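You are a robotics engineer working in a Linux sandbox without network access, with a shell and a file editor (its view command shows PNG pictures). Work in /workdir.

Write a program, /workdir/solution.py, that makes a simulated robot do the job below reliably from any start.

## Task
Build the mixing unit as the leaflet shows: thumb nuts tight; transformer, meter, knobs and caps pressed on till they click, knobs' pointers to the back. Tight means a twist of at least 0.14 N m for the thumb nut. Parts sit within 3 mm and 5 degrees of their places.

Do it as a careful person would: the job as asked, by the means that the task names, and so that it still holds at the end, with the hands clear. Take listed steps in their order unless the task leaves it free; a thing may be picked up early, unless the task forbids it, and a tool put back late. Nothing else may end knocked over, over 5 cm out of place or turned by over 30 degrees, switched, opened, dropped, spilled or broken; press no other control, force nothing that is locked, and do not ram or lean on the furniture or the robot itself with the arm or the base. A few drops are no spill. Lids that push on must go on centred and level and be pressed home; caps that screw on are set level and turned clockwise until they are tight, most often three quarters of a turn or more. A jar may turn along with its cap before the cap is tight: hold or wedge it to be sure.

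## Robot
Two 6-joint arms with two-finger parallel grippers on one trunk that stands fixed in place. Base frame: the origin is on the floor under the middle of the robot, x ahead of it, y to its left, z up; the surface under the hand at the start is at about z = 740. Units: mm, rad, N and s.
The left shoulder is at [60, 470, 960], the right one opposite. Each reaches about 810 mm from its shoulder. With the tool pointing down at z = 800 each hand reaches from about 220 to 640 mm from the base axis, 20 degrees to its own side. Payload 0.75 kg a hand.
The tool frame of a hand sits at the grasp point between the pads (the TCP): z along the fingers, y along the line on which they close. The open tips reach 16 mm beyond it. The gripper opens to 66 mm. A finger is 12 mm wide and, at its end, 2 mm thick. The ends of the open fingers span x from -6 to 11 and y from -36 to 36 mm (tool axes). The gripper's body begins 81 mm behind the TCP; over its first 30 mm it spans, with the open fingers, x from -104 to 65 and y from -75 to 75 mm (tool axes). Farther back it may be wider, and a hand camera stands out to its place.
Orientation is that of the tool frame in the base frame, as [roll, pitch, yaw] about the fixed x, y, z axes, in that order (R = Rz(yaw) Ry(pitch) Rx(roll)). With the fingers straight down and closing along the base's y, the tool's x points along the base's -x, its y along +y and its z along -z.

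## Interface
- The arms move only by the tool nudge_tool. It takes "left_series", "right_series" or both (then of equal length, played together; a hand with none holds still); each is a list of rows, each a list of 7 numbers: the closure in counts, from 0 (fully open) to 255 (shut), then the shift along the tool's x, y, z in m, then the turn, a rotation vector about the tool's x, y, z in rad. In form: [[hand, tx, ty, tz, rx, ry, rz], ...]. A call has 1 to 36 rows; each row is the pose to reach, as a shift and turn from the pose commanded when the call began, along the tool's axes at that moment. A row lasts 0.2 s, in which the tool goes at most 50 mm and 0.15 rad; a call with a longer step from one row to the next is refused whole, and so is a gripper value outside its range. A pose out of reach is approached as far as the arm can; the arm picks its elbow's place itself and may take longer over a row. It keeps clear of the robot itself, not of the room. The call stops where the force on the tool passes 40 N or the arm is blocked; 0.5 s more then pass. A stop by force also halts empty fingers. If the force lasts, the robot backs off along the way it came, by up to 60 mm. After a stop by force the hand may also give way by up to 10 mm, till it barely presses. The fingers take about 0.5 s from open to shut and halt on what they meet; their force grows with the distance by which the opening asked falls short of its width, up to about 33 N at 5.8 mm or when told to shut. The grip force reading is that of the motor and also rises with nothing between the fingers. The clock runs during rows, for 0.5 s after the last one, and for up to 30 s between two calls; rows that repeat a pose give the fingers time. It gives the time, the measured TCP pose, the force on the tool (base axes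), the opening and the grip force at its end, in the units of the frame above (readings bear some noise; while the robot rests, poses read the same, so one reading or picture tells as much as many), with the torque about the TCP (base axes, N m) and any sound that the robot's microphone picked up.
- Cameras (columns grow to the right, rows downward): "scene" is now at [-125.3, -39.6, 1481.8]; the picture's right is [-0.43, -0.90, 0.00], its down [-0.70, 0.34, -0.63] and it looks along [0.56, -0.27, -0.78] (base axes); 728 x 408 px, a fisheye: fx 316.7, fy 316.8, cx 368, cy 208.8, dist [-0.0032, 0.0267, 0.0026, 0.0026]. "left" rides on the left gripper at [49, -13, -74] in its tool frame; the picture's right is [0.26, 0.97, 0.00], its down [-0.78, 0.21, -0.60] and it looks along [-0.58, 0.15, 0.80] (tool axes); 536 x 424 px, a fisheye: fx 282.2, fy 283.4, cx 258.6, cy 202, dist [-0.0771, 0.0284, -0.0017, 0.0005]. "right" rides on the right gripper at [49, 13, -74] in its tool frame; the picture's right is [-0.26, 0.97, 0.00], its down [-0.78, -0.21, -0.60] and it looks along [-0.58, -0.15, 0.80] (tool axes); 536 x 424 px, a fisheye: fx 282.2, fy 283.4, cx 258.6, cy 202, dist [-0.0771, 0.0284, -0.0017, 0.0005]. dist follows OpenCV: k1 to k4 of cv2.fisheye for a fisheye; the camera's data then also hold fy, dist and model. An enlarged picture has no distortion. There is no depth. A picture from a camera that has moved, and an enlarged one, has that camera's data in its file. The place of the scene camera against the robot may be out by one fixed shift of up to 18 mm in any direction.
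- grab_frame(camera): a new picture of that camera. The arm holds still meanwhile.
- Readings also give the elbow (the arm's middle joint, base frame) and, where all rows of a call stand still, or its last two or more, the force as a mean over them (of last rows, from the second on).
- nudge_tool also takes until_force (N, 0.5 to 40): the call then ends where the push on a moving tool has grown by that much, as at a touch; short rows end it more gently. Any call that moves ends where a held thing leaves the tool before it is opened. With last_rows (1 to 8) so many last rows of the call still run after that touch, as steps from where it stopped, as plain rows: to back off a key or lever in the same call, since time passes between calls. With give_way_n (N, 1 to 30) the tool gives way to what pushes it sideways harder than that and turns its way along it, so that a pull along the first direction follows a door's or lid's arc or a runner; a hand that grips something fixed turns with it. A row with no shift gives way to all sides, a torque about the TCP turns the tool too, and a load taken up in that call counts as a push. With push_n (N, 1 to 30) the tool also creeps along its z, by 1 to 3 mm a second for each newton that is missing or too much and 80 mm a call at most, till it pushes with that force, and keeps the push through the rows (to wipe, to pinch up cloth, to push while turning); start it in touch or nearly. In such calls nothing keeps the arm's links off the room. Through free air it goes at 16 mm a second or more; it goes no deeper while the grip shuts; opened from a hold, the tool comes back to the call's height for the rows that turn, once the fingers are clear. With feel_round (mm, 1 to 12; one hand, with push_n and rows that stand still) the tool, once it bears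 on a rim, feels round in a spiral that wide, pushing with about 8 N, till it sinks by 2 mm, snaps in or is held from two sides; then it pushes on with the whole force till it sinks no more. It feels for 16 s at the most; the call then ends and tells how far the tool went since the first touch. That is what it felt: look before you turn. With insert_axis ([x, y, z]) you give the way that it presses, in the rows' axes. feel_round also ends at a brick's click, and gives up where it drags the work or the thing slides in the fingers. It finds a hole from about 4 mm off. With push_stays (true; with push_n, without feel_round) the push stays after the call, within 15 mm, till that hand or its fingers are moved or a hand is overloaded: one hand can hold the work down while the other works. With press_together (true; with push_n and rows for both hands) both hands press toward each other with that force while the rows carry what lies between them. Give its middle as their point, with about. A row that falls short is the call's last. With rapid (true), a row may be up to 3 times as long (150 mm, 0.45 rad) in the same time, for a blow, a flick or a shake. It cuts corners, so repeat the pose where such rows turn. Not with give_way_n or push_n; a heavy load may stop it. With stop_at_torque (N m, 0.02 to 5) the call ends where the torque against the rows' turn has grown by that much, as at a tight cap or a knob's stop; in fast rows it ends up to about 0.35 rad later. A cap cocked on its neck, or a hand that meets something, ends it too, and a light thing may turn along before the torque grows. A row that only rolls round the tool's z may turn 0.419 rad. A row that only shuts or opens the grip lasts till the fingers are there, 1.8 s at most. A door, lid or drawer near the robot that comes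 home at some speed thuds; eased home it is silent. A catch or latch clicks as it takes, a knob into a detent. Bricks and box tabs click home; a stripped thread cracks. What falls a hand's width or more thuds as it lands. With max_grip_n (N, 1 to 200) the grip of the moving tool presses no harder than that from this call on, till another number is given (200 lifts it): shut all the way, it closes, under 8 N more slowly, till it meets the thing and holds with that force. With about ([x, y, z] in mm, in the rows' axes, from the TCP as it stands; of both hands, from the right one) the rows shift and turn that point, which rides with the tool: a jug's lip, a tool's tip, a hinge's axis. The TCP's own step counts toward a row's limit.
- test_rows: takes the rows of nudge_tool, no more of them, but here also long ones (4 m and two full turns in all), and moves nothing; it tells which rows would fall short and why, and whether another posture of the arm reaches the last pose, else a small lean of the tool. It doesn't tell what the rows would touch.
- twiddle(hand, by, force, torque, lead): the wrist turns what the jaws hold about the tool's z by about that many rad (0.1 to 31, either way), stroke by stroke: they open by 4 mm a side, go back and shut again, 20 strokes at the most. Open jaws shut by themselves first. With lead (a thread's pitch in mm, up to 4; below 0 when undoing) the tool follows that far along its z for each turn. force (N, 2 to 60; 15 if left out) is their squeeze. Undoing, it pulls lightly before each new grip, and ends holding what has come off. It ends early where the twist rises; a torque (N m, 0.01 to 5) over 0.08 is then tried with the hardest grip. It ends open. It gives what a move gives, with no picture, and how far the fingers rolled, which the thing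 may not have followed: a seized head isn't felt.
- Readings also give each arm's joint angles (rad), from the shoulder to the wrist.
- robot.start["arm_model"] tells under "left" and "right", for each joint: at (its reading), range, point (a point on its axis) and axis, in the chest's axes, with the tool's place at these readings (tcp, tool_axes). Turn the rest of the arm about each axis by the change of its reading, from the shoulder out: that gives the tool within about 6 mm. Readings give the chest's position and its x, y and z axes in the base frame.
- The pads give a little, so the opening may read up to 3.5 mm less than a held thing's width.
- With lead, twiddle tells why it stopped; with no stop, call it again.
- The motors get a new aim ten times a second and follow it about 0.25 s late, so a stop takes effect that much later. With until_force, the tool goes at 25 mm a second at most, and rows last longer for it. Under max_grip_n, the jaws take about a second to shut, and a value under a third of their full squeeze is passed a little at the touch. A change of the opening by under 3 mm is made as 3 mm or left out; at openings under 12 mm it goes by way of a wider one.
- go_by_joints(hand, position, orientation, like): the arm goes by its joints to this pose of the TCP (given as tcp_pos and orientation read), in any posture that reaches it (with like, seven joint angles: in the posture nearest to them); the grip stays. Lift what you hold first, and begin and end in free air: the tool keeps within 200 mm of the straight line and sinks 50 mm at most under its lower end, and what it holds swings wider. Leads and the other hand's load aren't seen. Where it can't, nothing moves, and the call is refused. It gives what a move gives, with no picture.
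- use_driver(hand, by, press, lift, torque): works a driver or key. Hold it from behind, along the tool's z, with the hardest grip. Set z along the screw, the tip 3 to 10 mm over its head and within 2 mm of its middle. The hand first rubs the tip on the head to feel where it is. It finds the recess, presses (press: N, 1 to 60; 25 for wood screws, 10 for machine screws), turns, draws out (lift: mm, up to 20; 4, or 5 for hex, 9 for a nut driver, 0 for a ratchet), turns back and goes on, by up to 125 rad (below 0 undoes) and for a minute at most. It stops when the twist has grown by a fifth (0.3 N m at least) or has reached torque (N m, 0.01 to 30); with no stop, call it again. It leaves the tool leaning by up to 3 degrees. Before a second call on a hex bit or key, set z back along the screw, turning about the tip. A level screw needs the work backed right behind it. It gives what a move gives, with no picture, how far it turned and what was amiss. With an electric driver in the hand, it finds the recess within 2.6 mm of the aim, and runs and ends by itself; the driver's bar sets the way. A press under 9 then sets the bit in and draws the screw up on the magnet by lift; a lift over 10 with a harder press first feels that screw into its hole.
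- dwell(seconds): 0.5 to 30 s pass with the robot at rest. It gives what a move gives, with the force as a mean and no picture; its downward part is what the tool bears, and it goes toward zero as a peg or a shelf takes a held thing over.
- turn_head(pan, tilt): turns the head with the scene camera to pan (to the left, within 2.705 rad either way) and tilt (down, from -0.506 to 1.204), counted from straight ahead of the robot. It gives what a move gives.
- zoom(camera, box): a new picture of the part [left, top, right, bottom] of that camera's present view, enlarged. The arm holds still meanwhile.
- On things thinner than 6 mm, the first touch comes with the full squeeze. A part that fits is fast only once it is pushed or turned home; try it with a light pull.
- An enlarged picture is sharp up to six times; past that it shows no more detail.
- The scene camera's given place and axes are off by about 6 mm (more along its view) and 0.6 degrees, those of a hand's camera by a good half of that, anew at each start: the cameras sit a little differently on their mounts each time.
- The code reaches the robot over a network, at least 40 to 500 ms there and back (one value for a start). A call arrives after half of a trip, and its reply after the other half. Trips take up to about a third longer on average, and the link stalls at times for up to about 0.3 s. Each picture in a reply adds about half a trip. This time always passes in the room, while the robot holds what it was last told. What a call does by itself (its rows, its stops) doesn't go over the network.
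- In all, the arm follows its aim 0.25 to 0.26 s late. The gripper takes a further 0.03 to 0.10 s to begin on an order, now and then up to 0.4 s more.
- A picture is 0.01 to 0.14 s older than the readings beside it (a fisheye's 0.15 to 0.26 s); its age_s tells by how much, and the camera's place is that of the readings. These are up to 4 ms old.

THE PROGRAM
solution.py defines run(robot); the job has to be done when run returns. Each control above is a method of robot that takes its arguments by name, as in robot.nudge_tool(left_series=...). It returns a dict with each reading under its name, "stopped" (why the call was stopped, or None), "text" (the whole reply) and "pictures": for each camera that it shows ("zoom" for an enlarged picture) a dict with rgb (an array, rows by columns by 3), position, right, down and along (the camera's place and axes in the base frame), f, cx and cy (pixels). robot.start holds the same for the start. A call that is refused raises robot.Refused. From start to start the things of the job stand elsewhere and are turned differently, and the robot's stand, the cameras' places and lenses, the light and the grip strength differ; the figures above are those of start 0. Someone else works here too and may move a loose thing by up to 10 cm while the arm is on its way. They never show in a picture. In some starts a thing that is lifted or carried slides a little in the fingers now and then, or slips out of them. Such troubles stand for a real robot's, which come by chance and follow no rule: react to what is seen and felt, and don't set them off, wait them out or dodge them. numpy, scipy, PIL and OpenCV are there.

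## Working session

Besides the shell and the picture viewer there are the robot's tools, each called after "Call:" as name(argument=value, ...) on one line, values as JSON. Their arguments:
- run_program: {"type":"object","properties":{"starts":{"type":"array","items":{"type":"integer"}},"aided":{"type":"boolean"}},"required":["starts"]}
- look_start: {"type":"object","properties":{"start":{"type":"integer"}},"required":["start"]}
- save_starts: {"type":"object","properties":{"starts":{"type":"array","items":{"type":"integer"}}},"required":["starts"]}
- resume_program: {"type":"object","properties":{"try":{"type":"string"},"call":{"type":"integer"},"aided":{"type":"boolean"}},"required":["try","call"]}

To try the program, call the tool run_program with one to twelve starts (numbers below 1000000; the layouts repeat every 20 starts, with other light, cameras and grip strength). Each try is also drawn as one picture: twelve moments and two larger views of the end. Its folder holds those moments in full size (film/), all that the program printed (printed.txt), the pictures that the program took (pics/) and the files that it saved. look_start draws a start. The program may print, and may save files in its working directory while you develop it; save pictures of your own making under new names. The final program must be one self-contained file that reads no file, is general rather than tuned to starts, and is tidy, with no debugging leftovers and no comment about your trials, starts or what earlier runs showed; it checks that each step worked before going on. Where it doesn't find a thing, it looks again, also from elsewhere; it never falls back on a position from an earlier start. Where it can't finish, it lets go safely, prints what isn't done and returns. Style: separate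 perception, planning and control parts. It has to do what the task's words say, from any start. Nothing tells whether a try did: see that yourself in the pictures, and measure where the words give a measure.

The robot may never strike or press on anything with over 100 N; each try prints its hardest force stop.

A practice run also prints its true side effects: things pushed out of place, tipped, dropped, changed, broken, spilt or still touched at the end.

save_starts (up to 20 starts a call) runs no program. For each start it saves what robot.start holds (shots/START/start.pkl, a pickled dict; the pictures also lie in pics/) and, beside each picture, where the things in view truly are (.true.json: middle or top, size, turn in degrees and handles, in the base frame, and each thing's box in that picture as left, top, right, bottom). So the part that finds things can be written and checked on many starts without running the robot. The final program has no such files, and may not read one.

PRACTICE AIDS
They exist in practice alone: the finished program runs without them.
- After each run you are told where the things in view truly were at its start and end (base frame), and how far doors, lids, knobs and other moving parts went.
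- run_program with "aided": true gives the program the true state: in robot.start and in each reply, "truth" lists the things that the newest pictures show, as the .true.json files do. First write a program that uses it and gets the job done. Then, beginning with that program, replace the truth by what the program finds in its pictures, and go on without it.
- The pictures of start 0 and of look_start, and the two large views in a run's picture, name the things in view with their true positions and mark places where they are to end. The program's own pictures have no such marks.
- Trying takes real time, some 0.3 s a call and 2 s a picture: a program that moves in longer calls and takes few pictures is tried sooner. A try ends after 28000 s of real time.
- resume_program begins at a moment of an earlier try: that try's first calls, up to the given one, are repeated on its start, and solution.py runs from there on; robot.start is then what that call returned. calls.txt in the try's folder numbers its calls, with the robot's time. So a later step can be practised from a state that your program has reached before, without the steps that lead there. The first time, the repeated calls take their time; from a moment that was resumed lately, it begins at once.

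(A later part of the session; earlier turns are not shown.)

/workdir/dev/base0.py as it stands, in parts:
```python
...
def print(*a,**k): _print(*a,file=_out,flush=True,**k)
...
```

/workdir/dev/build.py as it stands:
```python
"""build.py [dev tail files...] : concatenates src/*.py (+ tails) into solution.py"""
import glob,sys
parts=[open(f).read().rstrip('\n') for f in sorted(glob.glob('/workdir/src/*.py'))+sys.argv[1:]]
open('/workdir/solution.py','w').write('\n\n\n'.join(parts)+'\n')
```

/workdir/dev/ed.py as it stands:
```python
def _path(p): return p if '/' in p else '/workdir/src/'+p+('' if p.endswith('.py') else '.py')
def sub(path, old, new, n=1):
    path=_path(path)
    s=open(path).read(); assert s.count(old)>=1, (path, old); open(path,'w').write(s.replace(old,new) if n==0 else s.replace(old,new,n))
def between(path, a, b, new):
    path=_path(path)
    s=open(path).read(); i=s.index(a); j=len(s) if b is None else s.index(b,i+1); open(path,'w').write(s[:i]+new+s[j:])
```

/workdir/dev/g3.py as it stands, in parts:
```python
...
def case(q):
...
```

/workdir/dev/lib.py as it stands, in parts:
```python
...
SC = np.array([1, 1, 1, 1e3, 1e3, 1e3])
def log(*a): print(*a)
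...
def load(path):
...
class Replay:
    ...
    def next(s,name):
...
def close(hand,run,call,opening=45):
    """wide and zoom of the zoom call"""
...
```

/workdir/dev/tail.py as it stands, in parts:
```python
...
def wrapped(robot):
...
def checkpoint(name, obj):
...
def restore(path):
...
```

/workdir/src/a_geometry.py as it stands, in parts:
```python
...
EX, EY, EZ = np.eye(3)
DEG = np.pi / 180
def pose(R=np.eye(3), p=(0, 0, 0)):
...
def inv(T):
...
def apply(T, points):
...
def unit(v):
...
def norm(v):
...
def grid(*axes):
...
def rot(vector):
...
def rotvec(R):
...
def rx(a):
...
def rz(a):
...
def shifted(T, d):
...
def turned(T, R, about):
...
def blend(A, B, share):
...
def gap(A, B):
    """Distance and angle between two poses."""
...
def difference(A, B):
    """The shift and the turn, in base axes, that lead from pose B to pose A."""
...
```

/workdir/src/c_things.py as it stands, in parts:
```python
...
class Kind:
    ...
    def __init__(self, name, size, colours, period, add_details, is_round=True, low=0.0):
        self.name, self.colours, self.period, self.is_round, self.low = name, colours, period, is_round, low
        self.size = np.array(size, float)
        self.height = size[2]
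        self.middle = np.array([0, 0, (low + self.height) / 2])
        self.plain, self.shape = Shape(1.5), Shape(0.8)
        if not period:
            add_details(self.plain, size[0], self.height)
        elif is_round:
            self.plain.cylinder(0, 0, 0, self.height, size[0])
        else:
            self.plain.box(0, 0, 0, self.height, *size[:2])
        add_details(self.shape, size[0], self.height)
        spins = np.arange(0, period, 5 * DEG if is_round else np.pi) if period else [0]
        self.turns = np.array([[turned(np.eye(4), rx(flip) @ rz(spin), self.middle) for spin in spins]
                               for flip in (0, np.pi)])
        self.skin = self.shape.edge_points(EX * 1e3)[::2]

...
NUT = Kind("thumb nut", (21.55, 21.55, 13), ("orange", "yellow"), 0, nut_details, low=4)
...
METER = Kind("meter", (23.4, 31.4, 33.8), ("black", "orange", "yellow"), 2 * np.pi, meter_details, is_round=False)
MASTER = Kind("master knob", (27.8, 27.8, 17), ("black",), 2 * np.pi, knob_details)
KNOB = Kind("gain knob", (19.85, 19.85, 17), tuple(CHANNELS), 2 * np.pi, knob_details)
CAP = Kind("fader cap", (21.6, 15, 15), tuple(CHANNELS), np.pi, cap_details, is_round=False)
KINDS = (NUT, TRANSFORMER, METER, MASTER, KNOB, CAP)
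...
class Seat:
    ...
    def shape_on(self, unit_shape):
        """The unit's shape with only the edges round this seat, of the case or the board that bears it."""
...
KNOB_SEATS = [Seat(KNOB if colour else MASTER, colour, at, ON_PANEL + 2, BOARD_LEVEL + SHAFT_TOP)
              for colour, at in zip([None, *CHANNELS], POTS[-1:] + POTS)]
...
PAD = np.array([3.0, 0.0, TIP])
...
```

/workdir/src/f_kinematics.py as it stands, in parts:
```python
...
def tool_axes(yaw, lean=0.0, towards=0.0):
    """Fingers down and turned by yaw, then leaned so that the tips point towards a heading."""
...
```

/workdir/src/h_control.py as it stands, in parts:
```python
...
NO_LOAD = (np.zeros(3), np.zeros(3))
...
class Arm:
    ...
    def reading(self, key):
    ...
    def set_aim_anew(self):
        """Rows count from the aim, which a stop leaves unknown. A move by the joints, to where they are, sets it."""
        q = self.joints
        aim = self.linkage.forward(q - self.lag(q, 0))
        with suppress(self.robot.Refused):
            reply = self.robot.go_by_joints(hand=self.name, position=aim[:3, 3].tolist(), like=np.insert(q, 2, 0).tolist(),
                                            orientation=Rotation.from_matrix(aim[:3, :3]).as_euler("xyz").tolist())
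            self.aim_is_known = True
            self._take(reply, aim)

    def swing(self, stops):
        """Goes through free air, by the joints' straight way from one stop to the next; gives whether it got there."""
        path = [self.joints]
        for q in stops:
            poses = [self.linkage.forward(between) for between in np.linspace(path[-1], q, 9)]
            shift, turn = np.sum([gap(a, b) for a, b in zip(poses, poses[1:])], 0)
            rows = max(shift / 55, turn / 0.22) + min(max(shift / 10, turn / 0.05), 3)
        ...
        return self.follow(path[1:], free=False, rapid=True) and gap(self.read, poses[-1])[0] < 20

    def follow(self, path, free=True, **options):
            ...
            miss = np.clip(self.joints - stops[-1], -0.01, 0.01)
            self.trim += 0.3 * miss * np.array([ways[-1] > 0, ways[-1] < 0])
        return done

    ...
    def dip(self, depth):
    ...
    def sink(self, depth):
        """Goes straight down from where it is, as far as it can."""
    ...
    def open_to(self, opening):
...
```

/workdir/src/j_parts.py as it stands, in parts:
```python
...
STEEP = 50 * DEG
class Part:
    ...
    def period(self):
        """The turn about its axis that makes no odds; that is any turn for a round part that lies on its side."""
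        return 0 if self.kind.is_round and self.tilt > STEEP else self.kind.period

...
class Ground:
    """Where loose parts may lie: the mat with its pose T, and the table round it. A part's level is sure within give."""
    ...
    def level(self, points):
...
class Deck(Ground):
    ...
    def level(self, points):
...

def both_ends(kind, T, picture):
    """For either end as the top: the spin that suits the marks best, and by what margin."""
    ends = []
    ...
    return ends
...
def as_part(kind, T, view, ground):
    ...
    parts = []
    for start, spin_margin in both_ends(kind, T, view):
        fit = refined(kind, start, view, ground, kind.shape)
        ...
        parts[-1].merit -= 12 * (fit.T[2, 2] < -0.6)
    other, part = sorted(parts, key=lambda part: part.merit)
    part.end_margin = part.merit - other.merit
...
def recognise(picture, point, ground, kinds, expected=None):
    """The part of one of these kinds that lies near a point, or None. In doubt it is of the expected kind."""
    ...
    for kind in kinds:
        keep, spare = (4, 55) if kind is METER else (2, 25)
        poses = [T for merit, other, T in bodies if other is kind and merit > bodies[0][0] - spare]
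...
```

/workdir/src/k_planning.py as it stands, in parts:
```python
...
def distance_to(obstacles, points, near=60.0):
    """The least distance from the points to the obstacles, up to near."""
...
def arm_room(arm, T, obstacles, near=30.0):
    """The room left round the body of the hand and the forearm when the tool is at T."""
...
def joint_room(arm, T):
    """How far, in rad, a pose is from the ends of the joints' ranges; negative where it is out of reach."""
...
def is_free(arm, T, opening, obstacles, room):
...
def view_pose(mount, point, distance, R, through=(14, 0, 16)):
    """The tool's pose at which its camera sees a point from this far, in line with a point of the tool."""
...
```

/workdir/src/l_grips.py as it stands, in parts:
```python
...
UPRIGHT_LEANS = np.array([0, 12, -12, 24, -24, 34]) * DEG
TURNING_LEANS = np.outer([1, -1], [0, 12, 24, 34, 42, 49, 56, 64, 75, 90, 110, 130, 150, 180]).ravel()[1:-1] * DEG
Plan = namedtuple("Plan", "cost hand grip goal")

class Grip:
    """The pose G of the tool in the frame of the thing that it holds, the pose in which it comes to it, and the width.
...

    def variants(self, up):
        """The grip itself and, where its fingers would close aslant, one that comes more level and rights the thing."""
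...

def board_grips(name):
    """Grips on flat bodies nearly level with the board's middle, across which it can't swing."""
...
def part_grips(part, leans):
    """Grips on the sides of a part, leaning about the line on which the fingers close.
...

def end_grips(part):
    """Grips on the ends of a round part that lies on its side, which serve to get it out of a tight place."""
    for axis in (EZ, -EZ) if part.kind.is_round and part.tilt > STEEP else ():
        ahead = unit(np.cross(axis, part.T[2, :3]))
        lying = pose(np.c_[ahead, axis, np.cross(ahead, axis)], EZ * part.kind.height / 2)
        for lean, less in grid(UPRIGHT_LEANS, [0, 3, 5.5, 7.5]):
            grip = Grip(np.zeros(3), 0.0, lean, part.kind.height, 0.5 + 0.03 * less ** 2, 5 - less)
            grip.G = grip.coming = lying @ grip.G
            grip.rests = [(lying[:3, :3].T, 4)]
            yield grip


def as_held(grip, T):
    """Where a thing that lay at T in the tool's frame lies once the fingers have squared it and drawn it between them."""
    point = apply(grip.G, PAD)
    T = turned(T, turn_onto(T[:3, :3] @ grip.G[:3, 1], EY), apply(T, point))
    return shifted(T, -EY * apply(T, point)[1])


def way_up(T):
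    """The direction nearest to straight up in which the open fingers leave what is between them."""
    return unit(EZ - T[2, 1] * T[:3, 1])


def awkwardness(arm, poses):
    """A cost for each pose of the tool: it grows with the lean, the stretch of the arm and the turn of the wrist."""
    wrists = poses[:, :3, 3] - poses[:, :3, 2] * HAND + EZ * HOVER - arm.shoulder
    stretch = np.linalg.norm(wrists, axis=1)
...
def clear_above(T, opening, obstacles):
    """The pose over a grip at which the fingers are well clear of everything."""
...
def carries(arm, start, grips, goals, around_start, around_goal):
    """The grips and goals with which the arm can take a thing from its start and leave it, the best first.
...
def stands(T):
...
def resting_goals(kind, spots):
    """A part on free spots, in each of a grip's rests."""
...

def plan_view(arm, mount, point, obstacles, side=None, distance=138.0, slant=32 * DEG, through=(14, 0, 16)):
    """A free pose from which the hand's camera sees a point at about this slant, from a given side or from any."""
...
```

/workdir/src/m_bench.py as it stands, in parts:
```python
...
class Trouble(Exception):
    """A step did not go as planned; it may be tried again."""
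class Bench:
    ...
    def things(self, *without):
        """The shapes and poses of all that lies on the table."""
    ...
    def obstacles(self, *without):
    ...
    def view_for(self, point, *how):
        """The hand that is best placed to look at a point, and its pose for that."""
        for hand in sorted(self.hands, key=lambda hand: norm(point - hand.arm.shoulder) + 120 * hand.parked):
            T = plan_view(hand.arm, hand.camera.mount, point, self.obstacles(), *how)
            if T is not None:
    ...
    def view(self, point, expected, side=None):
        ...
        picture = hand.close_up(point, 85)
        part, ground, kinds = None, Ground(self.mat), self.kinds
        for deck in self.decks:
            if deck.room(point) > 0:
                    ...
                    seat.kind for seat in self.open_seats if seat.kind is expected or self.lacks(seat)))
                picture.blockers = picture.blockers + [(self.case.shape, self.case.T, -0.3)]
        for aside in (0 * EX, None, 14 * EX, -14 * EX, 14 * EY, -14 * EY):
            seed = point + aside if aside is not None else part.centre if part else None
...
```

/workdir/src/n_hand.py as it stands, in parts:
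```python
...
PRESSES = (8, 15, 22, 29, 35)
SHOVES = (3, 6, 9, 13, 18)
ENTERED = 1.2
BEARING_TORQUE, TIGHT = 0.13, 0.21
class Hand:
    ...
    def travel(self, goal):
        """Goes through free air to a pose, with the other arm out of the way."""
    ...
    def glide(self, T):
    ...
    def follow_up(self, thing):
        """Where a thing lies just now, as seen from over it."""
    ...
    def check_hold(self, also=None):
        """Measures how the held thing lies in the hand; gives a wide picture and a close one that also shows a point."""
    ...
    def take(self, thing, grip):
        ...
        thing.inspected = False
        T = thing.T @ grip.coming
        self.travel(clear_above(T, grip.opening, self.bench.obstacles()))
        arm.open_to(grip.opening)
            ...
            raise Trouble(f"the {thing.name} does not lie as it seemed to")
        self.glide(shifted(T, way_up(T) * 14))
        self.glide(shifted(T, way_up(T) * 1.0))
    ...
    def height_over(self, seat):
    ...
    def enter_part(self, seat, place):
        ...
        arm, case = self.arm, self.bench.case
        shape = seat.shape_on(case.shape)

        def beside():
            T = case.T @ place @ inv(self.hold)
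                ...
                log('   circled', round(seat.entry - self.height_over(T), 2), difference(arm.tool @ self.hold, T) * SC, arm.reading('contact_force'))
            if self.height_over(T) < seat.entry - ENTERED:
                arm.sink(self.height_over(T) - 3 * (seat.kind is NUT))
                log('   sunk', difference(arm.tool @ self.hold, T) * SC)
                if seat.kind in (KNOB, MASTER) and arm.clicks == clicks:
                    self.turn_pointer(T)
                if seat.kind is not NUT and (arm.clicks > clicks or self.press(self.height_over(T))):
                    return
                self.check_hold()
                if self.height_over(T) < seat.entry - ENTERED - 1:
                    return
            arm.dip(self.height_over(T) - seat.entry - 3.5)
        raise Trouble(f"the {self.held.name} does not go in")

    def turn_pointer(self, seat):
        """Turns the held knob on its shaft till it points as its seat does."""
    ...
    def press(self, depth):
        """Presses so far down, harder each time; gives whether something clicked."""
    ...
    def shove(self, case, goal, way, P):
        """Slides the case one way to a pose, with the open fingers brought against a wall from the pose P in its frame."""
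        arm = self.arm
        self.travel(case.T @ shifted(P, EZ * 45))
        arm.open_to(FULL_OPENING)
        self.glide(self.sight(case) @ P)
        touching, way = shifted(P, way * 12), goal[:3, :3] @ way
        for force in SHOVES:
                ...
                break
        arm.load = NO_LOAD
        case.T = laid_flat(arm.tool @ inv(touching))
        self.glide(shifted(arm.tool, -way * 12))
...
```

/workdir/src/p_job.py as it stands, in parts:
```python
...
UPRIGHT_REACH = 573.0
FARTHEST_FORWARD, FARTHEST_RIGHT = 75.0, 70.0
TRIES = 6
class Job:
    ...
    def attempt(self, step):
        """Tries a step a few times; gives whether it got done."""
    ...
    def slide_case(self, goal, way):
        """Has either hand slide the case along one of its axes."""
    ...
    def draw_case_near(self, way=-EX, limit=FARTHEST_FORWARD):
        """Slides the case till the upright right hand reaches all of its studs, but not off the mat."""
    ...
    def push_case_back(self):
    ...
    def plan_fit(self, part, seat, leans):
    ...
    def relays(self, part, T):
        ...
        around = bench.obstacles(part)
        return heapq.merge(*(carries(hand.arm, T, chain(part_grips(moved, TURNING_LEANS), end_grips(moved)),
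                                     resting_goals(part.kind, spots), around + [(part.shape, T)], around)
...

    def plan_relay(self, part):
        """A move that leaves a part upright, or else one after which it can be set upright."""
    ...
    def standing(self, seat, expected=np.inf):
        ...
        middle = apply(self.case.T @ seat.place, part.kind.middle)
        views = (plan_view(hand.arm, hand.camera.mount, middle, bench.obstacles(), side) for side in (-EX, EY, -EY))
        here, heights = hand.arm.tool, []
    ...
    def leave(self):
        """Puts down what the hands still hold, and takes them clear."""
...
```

```bash
cd /workdir && cat > /tmp/ed1.py <<'E'
exec(open('/workdir/dev/ed.py').read())
# aim and trim
sub('h_control','''        """Rows count from the aim, which a stop leaves unknown. A move by the joints, to where they are, sets it."""''',
'''        """Rows count from the aim, which drifts, and is unknown after a stop. A move by the joints to where they are sets it."""''')
sub('h_control','''        path = [self.joints]
        for q in stops:''','''        path, self.aim_is_known = [self.joints], False
        for q in stops:''')
sub('h_control','np.array([ways[-1] > 0, ways[-1] < 0])','np.array([ways[-1] >= 0, ways[-1] <= 0])')
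# four rolls
sub('c_things','''        self.turns = np.array([[turned(np.eye(4), rx(flip) @ rz(spin), self.middle) for spin in spins]
                               for flip in (0, np.pi)])''','''        flips = np.arange(0, 360, 180 if is_round else 90) * DEG
        self.turns = np.array([[turned(np.eye(4), rx(flip) @ rz(spin), self.middle) for spin in spins] for flip in flips])''')
sub('j_parts','''def both_ends(kind, T, picture):
    """For either end as the top: the spin that suits the marks best, and by what margin."""''','''def possible_tops(kind, T, picture):
    """For each face that may be the top: the spin that suits the marks best, and by what margin."""''')
sub('j_parts','both_ends(kind, T, view)','possible_tops(kind, T, view)')
sub('j_parts','other, part = sorted(parts, key=lambda part: part.merit)','other, part = sorted(parts, key=lambda part: part.merit)[-2:]')
sub('j_parts','keep, spare = (4, 55) if kind is METER else (2, 25)','keep, spare = (3, 55) if kind is METER else (2, 25)')
sub('j_parts','''        """The turn about its axis that makes no odds; that is any turn for a round part that lies on its side."""
        return 0 if self.kind.is_round and self.tilt > STEEP else self.kind.period''','''        """The turn about its axis that makes no odds, 0 for any. Where a part on its side points makes none."""
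        if self.tilt > STEEP:
            return 0 if self.kind.is_round else np.pi
        return self.kind.period''')
# grips
between('l_grips','def end_grips','def as_held','''def end_grips(part):
    """Grips on the ends of a part that lies on its side, which serve to get it out of a tight place."""
    kind, up = part.kind, part.T[2, :3]
    if not kind.is_round:
        up = max((EX, -EX, EY, -EY), key=up.dot)
    for axis in (EZ, -EZ) if part.tilt > STEEP else ():
        ahead = unit(np.cross(axis, up))
        lying = pose(np.c_[ahead, axis, np.cross(ahead, axis)], EZ * kind.height / 2)
        for lean, less in grid(UPRIGHT_LEANS, [0, 3, 5.5, 7.5]):
            grip = Grip(np.zeros(3), 0.0, lean, kind.height, 0.5 + 0.03 * less ** 2, 5 - less)
            grip.G = grip.coming = lying @ grip.G
            grip.rests = [(lying[:3, :3].T, 4)]
            yield from grip.variants(part.T[2, :3])


def usual_grips(part):
    return chain(part_grips(part, TURNING_LEANS), end_grips(part))


def slanting_grips(part):
    """Grips whose fingers come aslant and tip the part as they close; they serve where no other fits."""
    for grip in chain(part_grips(part, FINE_LEANS), end_grips(part)):
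        for slant in (0, 7, -7, 14, -14) if grip.coming is grip.G else ():
            yield grip.slanted(grip.G[:3, 0] * slant * DEG, abs(slant) / 10)


''')
between('l_grips','    def variants(self, up):','def board_grips','''    def slanted(self, turn, cost):
        """The same grip for fingers that come turned by this rotation vector, and square the thing as they close."""
        other = copy.copy(self)
        other.coming, other.cost = turned(self.G, rot(turn), apply(self.G, PAD)), self.cost + cost
        return other

    def variants(self, up):
        """The grip itself and, where its fingers would close aslant, one that comes more level."""
        yield self
        line = self.G[:3, 1]
        if 4 * DEG < abs(np.arcsin(line @ up)) < 30 * DEG:
            yield self.slanted(unit(np.cross(up, line)) * np.clip(np.arcsin(line @ up), -13 * DEG, 13 * DEG), 0.4)


''')
sub('l_grips','Plan = namedtuple','FINE_LEANS = np.arange(-54, 55, 6) * DEG\nPlan = namedtuple')
between('l_grips','def plan_view',None,'''def plan_view(arm, mount, point, obstacles, screens, side=None, distance=138.0, slant=32 * DEG, through=(14, 0, 16)):
    """A free pose from which the hand's camera sees a point at about this slant, from a given side or from any.

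    It looks past the screens as far as that can be done.
    """
    poses = np.array([view_pose(mount, point, distance, tool_axes(yaw, lean * DEG, yaw + aside * DEG), through)
                      for yaw in np.arange(0, 360, 20) * DEG for lean in (0, 12, 24, 36) for aside in (0, 60, -60, 180)])
    to_eye = unit(poses[:, :3, :3] @ mount[:3, 3] + poses[:, :3, 3] - point)
    if side is None:
        off = np.arccos(to_eye[:, 2]) - slant
    else:
        off = np.arccos(np.clip(to_eye @ (unit(side * (1, 1, 0)) * np.sin(slant) + EZ * np.cos(slant)), -1, 1))
    costs = 0.5 * awkwardness(arm, poses) + 6 * off ** 2
    for i in np.flatnonzero(np.isfinite(costs)):
        costs[i] += 0.25 * (13 - distance_to(screens, point + np.outer(np.arange(26, 110, 6), to_eye[i]), 13))
    return next((poses[i] for i in np.argsort(costs)
                 if np.isfinite(costs[i]) and is_free(arm, poses[i], 50, obstacles, 15)), None)
''')
sub('m_bench','point, self.obstacles(), *how)','point, self.obstacles(), self.things(*self.parts), *how)')
sub('m_bench','''        part, ground, kinds = None, Ground(self.mat), self.kinds
''','''        picture.blockers = picture.blockers + [(shape, T, -0.3) for shape, T in self.things(*self.parts)]
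        part, ground, kinds = None, Ground(self.mat), self.kinds
''')
sub('m_bench','''                picture.blockers = picture.blockers + [(self.case.shape, self.case.T, -0.3)]
''','')
sub('p_job','''        views = (plan_view(hand.arm, hand.camera.mount, middle, bench.obstacles(), side) for side in (-EX, EY, -EY))''',
'''        views = (plan_view(hand.arm, hand.camera.mount, middle, bench.obstacles(), [], side) for side in (-EX, EY, -EY))''')
between('p_job','        return heapq.merge(','    def plan_relay','''        for grips in (usual_grips, slanting_grips):
            yield from heapq.merge(*(carries(hand.arm, T, grips(moved), resting_goals(part.kind, spots),
                                             around + [(part.shape, T)], around)
                                     for hand in bench.hands), key=lambda plan: plan.cost)

''')
# take
between('n_hand','        T = thing.T @ grip.coming\n','        self.glide(shifted(T, way_up(T) * 14))','''        planned, T = thing.T, thing.T @ grip.coming
        for _ in range(3):
            self.travel(clear_above(T, grip.opening, self.bench.obstacles()))
            arm.open_to(grip.opening)
            seen, before = self.follow_up(thing), T
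            T = turned(planned @ grip.coming, rz(rotvec(seen @ inv(planned))[2]), apply(planned @ grip.coming, PAD))
            T = shifted(T, apply(seen @ grip.coming, PAD) - apply(T, PAD))
            if gap(seen, planned)[1] > 0.3 or arm_room(arm, T, self.bench.obstacles()) < 7 or joint_room(arm, T) < -1:
                raise Trouble(f"the {thing.name} does not lie as it seemed to")
            if gap(T, before)[0] < 10:
                break
''')
between('n_hand','            if self.height_over(T) < seat.entry - ENTERED:\n                arm.sink','            arm.dip(self.height_over(T) - seat.entry - 3.5)','''            if self.height_over(T) < seat.entry - ENTERED:
                arm.sink(self.height_over(T) - 3 * (seat.kind is NUT))
                log('   sunk', difference(arm.tool @ self.hold, T) * SC)
                if self.height_over(T) < caught and seat.kind is not NUT:
                    if seat.kind in (KNOB, MASTER) and arm.clicks == clicks:
                        self.turn_pointer(T)
                    if arm.clicks > clicks or self.press(self.height_over(T)):
                        return
                self.check_hold()
                if self.height_over(T) < caught:
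                    return
''')
sub('n_hand','''        shape = seat.shape_on(case.shape)
''','''        shape = seat.shape_on(case.shape)
        caught = seat.entry - ENTERED - 1 if seat.kind is NUT else 0.62 * seat.entry
''')
sub('n_hand','SHOVES = (3, 6, 9, 13, 18)\n','HARDEST_SHOVE = 22.0\n')
between('n_hand','        touching, way = shifted(P, way * 12), goal','        arm.load = NO_LOAD\n        case.T','''        touching = shifted(P, way * 12)
        start, end, way = case.T @ touching, goal @ touching, goal[:3, :3] @ way
        force = 1.0
        for _ in range(45):
            left = way @ (end - arm.tool)[:3, 3]
            T = blend(end, start, np.clip((left - 6) / gap(start, end)[0], 0, 1))
            arm.load = (PAD, -force * (way + 0.2 * EZ))
            if left < 3 or force > HARDEST_SHOVE or not arm.glide(T, free=False):
                break
            log('   shove', round(force, 1), round(left), difference(arm.tool, T) * SC, arm.reading('contact_force'))
            force += np.clip(0.25 * way @ (T - arm.tool)[:3, 3], -1, 1.5)
''')
sub('n_hand','''        """Slides the case one way to a pose, with the open fingers brought against a wall from the pose P in its frame."""''',
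'''        """Slides the case one way to a pose, with the open fingers brought against a wall from the pose P in its frame.

        The push grows as the hand falls behind. It points a little upward, for a downward one would jam the rubber feet.
        """''')
E
python3 /tmp/ed1.py; cat > dev/e20.py <<'E'
# resume from a checkpoint, chosen by the start number
def run(robot):
    robot = wrapped(robot)
    name, first, last = {162: ('s18', 19, 19), 165: ('s5', 6, 6), 166: ('s2', 3, 9)}[int(os.getcwd().split('start')[-1])]
    import glob
    job = restore(sorted(glob.glob(f'/workdir/runs/037_start{os.getcwd().split("start")[-1]}/{name}.ck'))[-1])
    steps = job.steps()
    if name == 's5':
        job.draw_case_near(-EY, FARTHEST_RIGHT); log('slid', job.slid)
        job.slid[0] = 0
        job.push_case_back(); log('slid', job.slid)
        job.slide_case(job.case.T @ pose(p=EX * 50), EX); log('slid', job.slid)
        job.slide_case(job.case.T @ pose(p=-EX * 50), -EX); log('slid', job.slid)
    else:
        for k in range(first, last + 1):
            log('STEP', k, steps[k][0])
            if not job.attempt(steps[k][1]): break
            checkpoint(f's{k}', job)
    job.leave()
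    log('END', job.slid)
E
python3 dev/build.py dev/tail.py dev/e20.py; python3 dev/names.py; cat > dev/r12.py <<'E'
exec(open('/workdir/dev/lib.py').read())
j=load('037_start166/s2.ck'); b=j.bench
p=[p for p in b.parts if p.kind is METER][0]
p.T=pose(rot(np.zeros(3)),(0,0,0))@p.T
for k in range(3):
    t=time.time(); plan=j.plan_relay(p); print(plan.hand,round(plan.cost,2),lean(p.T@plan.grip.coming),lean(plan.goal@plan.grip.G),plan.grip.width,plan.grip.opening,plan.goal[:3,3],plan.goal[:3,2],round(time.time()-t,1))
    p.T=plan.goal
    if stands(p.T): break
j=load('037_start165/s11.ck'); b=j.bench
p=[p for p in b.parts if p.kind is KNOB and p.colour=='yellow'][0]
t=time.time(); h,T=b.view_for(p.centre); print(p.centre,b.case.T[:3,3],unit(apply(T,h.camera.mount[:3,3])-p.centre),time.time()-t)
from collections import namedtuple
plan=j.plan_fit(p,KNOB_SEATS[2],UPRIGHT_LEANS); print(plan and (plan.cost,lean(p.T@plan.grip.G)))
plan=j.plan_relay(p); print(plan.hand,round(plan.cost,2),lean(p.T@plan.grip.coming))
j=load('037_start180/s17.ck'); b=j.bench
for c in (1361,1404):
    w,z=close(b.right,'037_start180',c,50); t=time.time()
    p=recognise(z,np.array([297,-587,755.]) if c==1361 else np.array([305,-581,755.]),Ground(b.mat),KINDS,CAP); print(p.name,p.score,p.merit,p.tilt/DEG,p.end_margin,time.time()-t)
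E
python3 dev/r12.py
```

```text
undefined set()
unused {'io', 'sys', 'run', 'traceback', 'GAIN_X', 'plain', 'truth', 'resumed', 'dump'}
unused methods ['persistent_id', 'persistent_load']
left 5.88 5 12 33.8 46.8 [319.79  57.14 759.75] [-0.41 -0.91  0.  ] 1.9
left 2.71 26 50 31.4 44.4 [314.38  45.52 751.1 ] [-0.09 -0.23  0.97] 0.7
[ 440.96 -395.46  756.36] [ 400.   -233.99  748.  ] [-0.36 -0.31  0.88] 0.039664506912231445
(np.float64(0.12642192312763495), 0)
right 0.16 0
blue fader cap 0.9181290391362973 136.12274383727748 0.6849293453470782 65.35137982652854 0.6304881572723389
blue fader cap 0.9387549743632378 139.9630541821702 0.5154516414910845 70.60309825538826 0.595651388168335
```

Call:
resume_program(try="037_start165", call=325, aided=true)

```text
start 165: the program ran to its end; ended at 756 s after 108 calls; force stops 0; side effects: none; picture: runs/038_start165/film.png
truly, at the start (base frame, mm): circuit board middle [584.0, 107.0, 771.0], turned -90.0 degrees; mixing unit panel middle [579.0, -498.0, 766.0], turned -90.0 degrees; copper transformer middle [385.0, 194.0, 760.0], turned 180.0 degrees; level meter middle [435.0, 218.0, 760.0], turned -9.0 degrees; gain knob middle [446.0, -540.0, 756.0], turned 177.0 degrees; fader cap middle [457.0, -504.0, 755.0], turned -122.0 degrees; thumb nut middle [391.0, 238.0, 754.0], turned 170.0 degrees; gain knob middle [453.0, -400.0, 756.0], turned 80.0 degrees; fader cap middle [401.0, -652.0, 747.0], turned 51.0 degrees; thumb nut middle [380.0, 29.0, 754.0], turned -28.0 degrees; gain knob middle [352.0, -625.0, 756.0], turned -73.0 degrees; fader cap middle [398.0, -438.0, 755.0], turned -86.0 degrees; thumb nut middle [351.0, 233.0, 754.0], turned -6.0 degrees; gain knob middle [343.0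, -565.0, 756.0], turned -171.0 degrees; fader cap middle [377.0, -490.0, 755.0], turned -14.0 degrees; thumb nut middle [350.0, 75.0, 754.0], turned -57.0 degrees
truly, at the end (base frame, mm): circuit board middle [425.0, -193.0, 783.0], turned -91.0 degrees; mixing unit panel middle [424.0, -192.0, 809.0], turned -91.0 degrees; level meter middle [452.0, -267.0, 779.0], turned -90.0 degrees; gain knob middle [446.0, -540.0, 756.0], turned 177.0 degrees; fader cap middle [457.0, -504.0, 755.0], turned -122.0 degrees; thumb nut middle [391.0, 238.0, 754.0], turned 170.0 degrees; fader cap middle [401.0, -652.0, 747.0], turned 51.0 degrees; gain knob middle [352.0, -625.0, 756.0], turned -73.0 degrees; fader cap middle [398.0, -438.0, 755.0], turned -86.0 degrees; thumb nut middle [351.0, 233.0, 754.0], turned -6.0 degrees; gain knob middle [343.0, -565.0, 756.0], turned -171.0 degrees; fader cap middle [377.0, -490.0, 755.0], turned -14.0 degrees; thumb nut middle [350.0, 75.0, 754.0], turned -57.0 degrees; master knob middle [485.0, -30.0, 756.0], turned 166.0 degrees
```

```bash
cd /workdir && grep -E "shove|slid|sight|needs|>>" runs/038_start165/out.txt | cut -c1-125 | sed 's/  */ /g'
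```

```text
[325 354s] case needs 36 [-0. -1. -0.]
[332 362s] sight case [0.83] 923 [ 1.22 0.6 0.49 4.22 -3.11 -5.89]
[334 365s] shove 1.0 50 [ 1.54 2.39 0.61 5.23 5.56 10.92] [-3.0, 3.8, -0.5]
[335 368s] shove 1.6 39 [ 5.42 6.17 -1.76 12.28 0.26 7.57] [-1.5, 6.6, 0.0]
[336 372s] shove 3.1 39 [ 11.39 6.27 2.89 -1.69 -11.51 7.31] [-3.3, 9.6, 0.7]
[337 376s] shove 4.6 39 [ 9.57 6.26 -0.93 -3.57 -0.28 7.47] [5.1, 3.3, -0.6]
[338 379s] shove 6.1 39 [ 5.23 6.47 -5.42 -2.85 4.07 8.3 ] [2.8, 6.5, -2.3]
[339 382s] shove 7.6 39 [ 6.43 6.29 -2.16 -6.61 8.37 7.06] [-2.3, 13.8, -0.7]
[340 385s] shove 9.1 39 [ 9.25 6.24 2. -11.4 6.68 6.24] [2.1, 10.6, -0.8]
[341 389s] shove 10.6 39 [ 10.06 6.68 -0.21 -20.68 5.02 12.48] [5.7, 7.6, -1.9]
[342 392s] shove 12.1 39 [ 6.92 4.21 0.96 -20.6 15.93 11.41] [4.2, 8.9, -1.4]
[343 397s] shove 13.2 37 [ 7.25 2.84 6.69 -31.61 19.82 11.96] [-2.4, 17.4, 0.1]
[344 402s] shove 13.9 33 [ 7.71 0.1 12.36 -44.49 46.23 62.84] [3.0, 10.3, 0.4]
[345 407s] shove 14.0 27 [ 3.87 -4.01 17.51 -47.93 13.45 7.08] [0.2, 14.2, 0.5]
[346 412s] shove 13.0 17 [ 5.27 -2.12 17.89 -51.62 -0.69 -15.8 ] [1.8, 13.2, 6.1]
[347 417s] shove 12.4 9 [ 5.3 -1.64 18.12 -46.77 -2.43 -17.61] [0.2, 14.2, 3.7]
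[351 424s] sight case [0.77] 958 [-4.45 13.29 0.19 0.2 -3.67 29.89]
[351 424s] case needs 10 [-0. -1. -0.]
[351 424s] slid [-91.98 -22.24 0. ]
[358 432s] sight case [0.76] 896 [-1.05 0.91 -0.32 0.7 1.77 1.73]
[360 435s] shove 1.0 35 [ 1.47 -0.32 1.01 -2.04 -2.66 -3.28] [1.6, -0.3, -0.8]
[361 439s] shove 1.1 22 [ 0.84 -5.87 0.21 -6.92 -2.33 -2.84] [-1.8, -3.2, -0.2]
[362 442s] shove 2.5 22 [ 2.33 -6.06 0.32 -5.15 -5.28 -3.81] [0.9, -5.8, -0.4]
[363 445s] shove 4.0 22 [ 1.64 -5.94 -0.89 -2.28 -4.53 -4.54] [1.4, -5.8, -1.1]
[364 448s] shove 5.5 21 [ 4.62 -6.45 2.35 4.6 -19.18 -4.55] [1.1, -8.3, -0.8]
[365 452s] shove 7.0 22 [ 3.26 -5.8 1.32 7.99 -11.85 -3.92] [1.3, -10.9, -1.0]
[366 456s] shove 8.5 22 [ 3.85 -5.85 1.73 9.75 -14.78 -4.93] [0.5, -12.0, -0.7]
[367 459s] shove 9.9 22 [ 5.25 -5.71 2.34 17.29 -19.02 -6.34] [1.4, -12.3, -1.2]
[368 464s] shove 11.4 21 [ 4.08 -4.49 2.63 21.76 -12.69 -8.93] [-0.3, -14.6, -0.9]
[369 468s] shove 12.5 20 [ 5.73 -2.96 2.77 24.55 -17.5 -16.58] [-0.3, -14.4, -1.0]
[370 473s] shove 13.2 17 [ 5.18 -0.2 3.8 32.15 -13.24 -28.66] [1.4, -12.4, -1.0]
[371 477s] shove 13.3 11 [ 5.87 -2.96 2.62 29.6 -11.1 -32.49] [1.6, -13.8, -1.0]
[372 482s] shove 14.0 8 [ 5.31 0.18 3.36 32.61 -4.62 -36.79] [1.1, -13.9, -0.3]
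[376 487s] sight case [0.77] 919 [-11.46 -0.04 -0.3 1.07 0.5 3.28]
[376 487s] slid [-0.96 -0.19 0. ]
[380 491s] sight case [0.78] 1114 [ 0.11 -0.41 0.27 3.81 -2.27 3.43]
[382 495s] shove 1.0 62 [-1.26 1.15 0.5 6.46 -2.85 -5.04] [-2.4, 1.7, 0.3]
[383 498s] shove 1.3 51 [-5.92 2.57 -0.67 6.94 1.97 -4.65] [-4.2, 0.2, -0.1]
[384 501s] shove 2.8 51 [-5.53 3.67 -0.38 3.12 1.39 -3.95] [-7.1, 1.9, -0.9]
[385 505s] shove 4.2 51 [-6. 5.26 -0.07 7.6 -2.86 -3.25] [-8.4, -0.2, -0.1]
[386 508s] shove 5.7 51 [-5.64 5.44 0.13 7.41 -4.77 -3.28] [-10.8, -0.1, -0.4]
[387 511s] shove 7.2 51 [-6.12 5.95 0.22 6.3 -4.6 -3.65] [-10.8, 1.9, -0.1]
[388 515s] shove 8.7 51 [ -5.31 7.61 0.74 12.55 -10.05 -2.3 ] [-11.5, 0.4, -0.7]
[389 519s] shove 10.1 51 [ -4.68 6.5 1.1 6.46 -13.54 1.6 ] [-11.7, 2.1, -2.0]
[390 523s] shove 11.3 50 [ -2.68 5.17 2.15 -2.96 -16.1 9.29] [-13.5, -1.0, -0.9]
[391 528s] shove 12.0 46 [ -2.19 6.85 3.27 3.18 -22.87 15.85] [-14.7, 0.8, 0.2]
[392 532s] shove 12.6 43 [ -0.32 4.24 3.74 -3.25 -24.02 22.71] [-14.1, -1.8, -1.4]
[393 536s] shove 12.7 37 [ 1.14 2.65 3.74 -4.98 -24.72 29.44] [-13.7, 0.1, 0.6]
[394 540s] shove 12.5 30 [ -0.72 4.12 3.96 -5.72 -24.21 34.67] [-13.0, -0.2, 0.3]
[395 545s] shove 12.7 25 [ -0.27 3.64 4.47 -7.4 -22.69 37.44] [-13.2, -0.5, -0.9]
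[396 549s] shove 12.8 20 [ 0.09 3.47 3.16 -10.15 -23.02 40.81] [-13.5, -1.2, -0.7]
[397 553s] shove 12.8 14 [ 0.18 4.01 3.74 -15.77 -22.92 39.28] [-13.8, 0.1, -0.6]
[398 558s] shove 12.8 8 [ 0.84 5.62 3.67 -9.4 -25.77 40.11] [-14.5, -1.0, -0.1]
[401 562s] sight case [0.75] 1111 [ 0.05 -8.27 0.5 5.62 -3.6 6.57]
[401 562s] slid [49.7 0.67 0. ]
[405 566s] sight case [0.84] 393 [ 0.22 0.07 -0.83 1.72 -5.79 -1.92]
[407 570s] shove 1.0 61 [ 0.06 0.14 -1.33 1.97 4.07 -5.18] [1.3, 0.5, -1.5]
[408 574s] shove 1.0 50 [ 4.57 -1.04 0.42 8.83 -14.32 -6.51] [12.6, 5.7, -3.5]
[409 578s] shove 2.2 49 [ 4.01 -2.9 1.4 8.03 -10.16 -12.75] [9.2, 2.6, -2.1]
[410 583s] shove 3.1 47 [ 4.64 -4.17 3.39 6.26 -6.22 -8.16] [2.9, -1.4, -1.5]
[411 588s] shove 4.3 45 [ 5.56 -3.87 4.11 11.04 -8.35 -14.32] [6.3, 0.0, 0.0]
[412 593s] shove 5.7 45 [ 5.85 -3.98 4.22 12.97 -8.5 -13.99] [16.0, 4.7, 1.3]
[413 598s] shove 7.1 45 [ 5.95 -4.09 4.34 15.94 -10.73 -13.46] [16.1, 3.6, 2.8]
[414 602s] shove 8.6 45 [ 5.96 -4.2 4.45 17.98 -8.9 -13.07] [15.4, 2.4, 0.5]
[415 606s] shove 10.1 45 [ 5.36 -4.5 4.36 20.88 -9.09 -14.57] [17.9, 2.1, 1.5]
[416 611s] shove 11.4 44 [ 5.67 -4.59 4.47 22.99 -6.24 -15.2 ] [17.2, 0.8, 1.1]
[417 615s] shove 12.8 43 [ 5.28 -4.69 4.87 25.33 0.57 -15.77] [12.0, -2.6, 1.7]
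[418 620s] shove 14.1 43 [ 4.09 -4.65 5.07 25.93 11.46 -12.73] [10.7, -2.6, 0.8]
[419 625s] shove 15.1 41 [ 3.67 -4.21 5.49 28.88 11.31 -13.37] [10.8, -4.3, 2.0]
[420 630s] shove 16.0 38 [ 5.75 -4.09 5.4 30.7 9.18 -13.16] [18.4, 0.0, 2.4]
[421 636s] shove 17.5 38 [ 5.58 -3.91 5.43 37.6 10.65 -11.97] [19.5, -1.7, 1.8]
[422 641s] shove 18.8 38 [ 3.44 -2.95 5.63 34.77 11.93 -10.58] [18.2, -2.2, 2.7]
[423 646s] shove 19.7 35 [ 3.59 -1.62 5.67 42.93 17.39 -10.34] [19.7, 0.0, 3.2]
[424 651s] shove 20.6 33 [-1.17 0.42 6.09 43.28 22.56 -9.64] [12.1, -3.9, 3.3]
[425 656s] shove 20.3 25 [ -0.34 0.58 6.6 42.17 17.87 -17.32] [15.2, -3.1, 4.8]
[426 661s] shove 20.2 19 [ -0.61 1.04 6.72 43.21 17.94 -19.62] [15.5, -1.9, 3.8]
[427 666s] shove 20.1 12 [ -0.44 1.41 6.83 41.41 18.31 -26.41] [16.2, -0.9, 4.8]
[428 671s] shove 20.0 6 [ -5.18 5.95 6.78 42.8 25.48 -15.76] [12.6, -0.6, 7.0]
[431 676s] sight case [0.79] 493 [ 2.88 -1.14 1.6 10.81 36.24 -11.5 ]
[431 676s] slid [-3.71 9.2 0. ]
```

Call:
resume_program(try="037_start162", call=1652, aided=true)

```text
start 162: the program ran to its end; ended at 2935 s after 32 calls; force stops 1, the hardest at 40 N; side effects: none; picture: runs/039_start162/film.png
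truly, at the start (base frame, mm): circuit board middle [584.0, 57.0, 771.0], turned -90.0 degrees; mixing unit panel middle [579.0, -548.0, 766.0], turned -90.0 degrees; copper transformer middle [362.0, 188.0, 760.0], turned 95.0 degrees; level meter middle [452.0, 191.0, 760.0], turned 114.0 degrees; gain knob middle [441.0, -554.0, 756.0], turned 96.0 degrees; fader cap middle [322.0, -633.0, 747.0], turned -160.0 degrees; thumb nut middle [373.0, 36.0, 754.0], turned 95.0 degrees; gain knob middle [344.0, -518.0, 756.0], turned -84.0 degrees; fader cap middle [410.0, -662.0, 755.0], turned 123.0 degrees; thumb nut middle [348.0, 114.0, 754.0], turned 90.0 degrees; gain knob middle [460.0, -674.0, 756.0], turned 43.0 degrees; fader cap middle [406.0, -489.0, 755.0], turned -76.0 degrees; thumb nut middle [426.0, 79.0, 754.0], turned -131.0 degrees; gain knob middle [399.0, -602.0, 756.0], turned -163.0 degrees; fader cap middle [450.0, -440.0, 755.0], turned -94.0 degrees; thumb nut middle [360.0, -16.0, 754.0], turned -178.0 degrees
truly, at the end (base frame, mm): circuit board middle [517.0, -245.0, 783.0], turned -87.0 degrees; mixing unit panel middle [518.0, -245.0, 809.0], turned -87.0 degrees; copper transformer middle [574.0, -216.0, 774.0], turned 74.0 degrees; level meter middle [549.0, -317.0, 779.0], turned -87.0 degrees; thumb nut middle [447.0, -366.0, 801.0], turned 95.0 degrees; thumb nut middle [601.0, -357.0, 801.0], turned 13.0 degrees; fader cap middle [465.0, -240.0, 803.0], turned -86.0 degrees; thumb nut middle [434.0, -132.0, 801.0], turned -168.0 degrees; fader cap middle [483.0, -275.0, 803.0], turned -86.0 degrees; thumb nut middle [588.0, -124.0, 801.0], turned 155.0 degrees; master knob middle [481.0, -321.0, 804.0], turned -88.0 degrees
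```

```bash
cd /workdir && grep -E "shove|slid|sight|needs|>>|END" runs/039_start162/out.txt | cut -c1-165 | sed 's/  */ /g'
```

```text
[1656 2271s] sight case [0.76] 910 [-0.41 0.19 -0.71 3.47 2.63 -1.74]
[1658 2273s] shove 1.0 85 [-1.9 1.29 -0.7 0.95 2.67 1.54] [-2.5, 1.7, -0.5]
[1659 2275s] shove 1.5 75 [-5.89 1.41 -1.39 -6.52 10.16 0.99] [-8.6, -1.3, 4.2]
[1660 2277s] shove 2.9 75 [-5.66 3.99 -0.89 1.88 1.7 1.81] [-10.4, 1.5, 0.4]
[1661 2280s] shove 4.3 75 [-6.3 4.79 -1.59 3.72 3.81 2.5 ] [-11.7, 1.0, 1.4]
[1662 2282s] shove 5.8 75 [-5.98 4.21 -0.8 1.93 3.96 1.89] [-11.4, 0.4, -1.3]
[1663 2284s] shove 7.3 75 [-6.17 4.99 -1.49 3.74 3.86 2.52] [-12.0, 0.5, -0.4]
[1664 2286s] shove 8.8 75 [-4.78 4.93 -0. 2.07 -4.48 6.73] [-12.9, 1.5, -0.2]
[1665 2288s] shove 9.9 73 [-4.58 2.72 -1. -4.32 -3.56 11.28] [-13.0, -0.2, 0.2]
[1666 2290s] shove 11.1 72 [-3.83 1.3 -0.12 -8.64 -6.52 15.55] [-15.4, -1.1, 0.5]
[1667 2292s] shove 12.0 70 [-2.33 0.01 -0.96 -8.21 -3.98 20.64] [-17.0, -1.0, -0.3]
[1668 2295s] shove 12.6 66 [ -0.68 1.33 0.8 -9.41 -10.63 22.96] [-16.3, -0.4, 0.7]
[1669 2297s] shove 12.8 61 [ -1.42 0.02 0.07 -17.55 -7.23 25.91] [-14.2, -2.1, -0.6]
[1670 2299s] shove 13.1 56 [-0.67 1.77 0.4 -9.4 -8.26 28.79] [-13.4, -1.5, -1.9]
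[1671 2301s] shove 13.3 51 [ -0.11 0.13 0.56 -15.33 -8.93 29.43] [-12.4, -0.5, -0.4]
[1672 2304s] shove 13.3 45 [ -0.03 0.78 1.21 -14.66 -10.23 29.54] [-14.9, -1.4, 0.5]
[1673 2306s] shove 13.3 39 [ -1.8 2.21 0.19 -13.45 -8.73 27.95] [-15.0, -0.5, -1.5]
[1674 2308s] shove 13.7 35 [ -0.38 1.88 1.23 -14.58 -11.24 29.36] [-14.7, -1.1, 0.3]
[1675 2311s] shove 13.8 29 [ -0.42 2.5 1.39 -12.09 -13.71 30.08] [-14.8, -1.1, 0.6]
[1676 2313s] shove 13.9 23 [ -0.34 1.31 0.85 -16.16 -10.15 30.58] [-15.1, -1.5, -0.1]
[1677 2315s] shove 14.0 18 [ 0.22 1.11 0.7 -13.61 -14.8 31.2 ] [-16.4, -0.2, -0.2]
[1678 2316s] shove 13.9 11 [ 0.3 -0.4 1.25 -18.45 -14.38 31.28] [-14.5, -1.4, 0.1]
[1679 2318s] shove 13.8 5 [ 0.69 -0.18 1.31 -20.53 -11.78 33.55] [-14.2, -0.4, -0.2]
[1682 2321s] sight case [0.75] 900 [ 1.85 0.25 -0.17 2.27 1.93 -1.18]
[1684 2324s] END [3.05 3.96 0. ]
```

```bash
cd /workdir && cat > /tmp/ed1.py <<'E'
exec(open('/workdir/dev/ed.py').read())
between('n_hand','        force = 1.0\n','        arm.load = NO_LOAD\n        case.T','''        push = np.zeros(3)
        for _ in range(45):
            left = way @ (end - arm.tool)[:3, 3]
            T = shifted(blend(end, start, np.clip((left - 6) / gap(start, end)[0], 0, 1)), 2 * EZ)
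            arm.load = (PAD, -push)
            if left < 3 or norm(push) > HARDEST_SHOVE or not arm.glide(T, free=False):
                break
            log('   shove', push, round(left), difference(arm.tool, T) * SC, arm.reading('contact_force'))
            push += np.clip(0.22 * (T - arm.tool)[:3, 3], -1.5, 1.5)
''')
sub('n_hand','The push grows as the hand falls behind. It points a little upward, for a downward one would jam the rubber feet.','The push grows as the hand falls behind its line. That lies a little high, for a downward push jams the rubber feet.')
sub('p_job','FARTHEST_FORWARD, FARTHEST_RIGHT = 75.0, 70.0','FARTHEST_FORWARD, FARTHEST_RIGHT = 70.0, 70.0')
E
python3 /tmp/ed1.py; sed -i 's/job.slide_case(job.case.T @ pose(p=-EX \* 50), -EX)/job.slide_case(job.case.T @ pose(p=-EX * 35), -EX)/' dev/e20.py; python3 dev/build.py dev/tail.py dev/e20.py
```

```text
(no output)
```

Call:
resume_program(try="037_start165", call=325, aided=true)

```text
start 165: the program ran to its end; ended at 760 s after 112 calls; force stops 0; side effects: none; picture: runs/040_start165/film.png
truly, at the start (base frame, mm): circuit board middle [584.0, 107.0, 771.0], turned -90.0 degrees; mixing unit panel middle [579.0, -498.0, 766.0], turned -90.0 degrees; copper transformer middle [385.0, 194.0, 760.0], turned 180.0 degrees; level meter middle [435.0, 218.0, 760.0], turned -9.0 degrees; gain knob middle [446.0, -540.0, 756.0], turned 177.0 degrees; fader cap middle [457.0, -504.0, 755.0], turned -122.0 degrees; thumb nut middle [391.0, 238.0, 754.0], turned 170.0 degrees; gain knob middle [453.0, -400.0, 756.0], turned 80.0 degrees; fader cap middle [401.0, -652.0, 747.0], turned 51.0 degrees; thumb nut middle [380.0, 29.0, 754.0], turned -28.0 degrees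; gain knob middle [352.0, -625.0, 756.0], turned -73.0 degrees; fader cap middle [398.0, -438.0, 755.0], turned -86.0 degrees; thumb nut middle [351.0, 233.0, 754.0], turned -6.0 degrees; gain knob middle [343.0, -565.0, 756.0], turned -171.0 degrees; fader cap middle [377.0, -490.0, 755.0], turned -14.0 degrees; thumb nut middle [350.0, 75.0, 754.0], turned -57.0 degrees
truly, at the end (base frame, mm): circuit board middle [450.0, -197.0, 783.0], turned -92.0 degrees; mixing unit panel middle [449.0, -196.0, 809.0], turned -92.0 degrees; level meter middle [476.0, -272.0, 779.0], turned -92.0 degrees; gain knob middle [446.0, -540.0, 756.0], turned 177.0 degrees; thumb nut middle [391.0, 238.0, 754.0], turned 170.0 degrees; fader cap middle [401.0, -652.0, 747.0], turned 51.0 degrees; gain knob middle [352.0, -625.0, 756.0], turned -73.0 degrees; fader cap middle [398.0, -438.0, 755.0], turned -86.0 degrees; thumb nut middle [351.0, 233.0, 754.0], turned -6.0 degrees; gain knob middle [343.0, -565.0, 756.0], turned -171.0 degrees; fader cap middle [377.0, -490.0, 755.0], turned -14.0 degrees; thumb nut middle [350.0, 75.0, 754.0], turned -57.0 degrees; master knob middle [485.0, -30.0, 756.0], turned 166.0 degrees
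```

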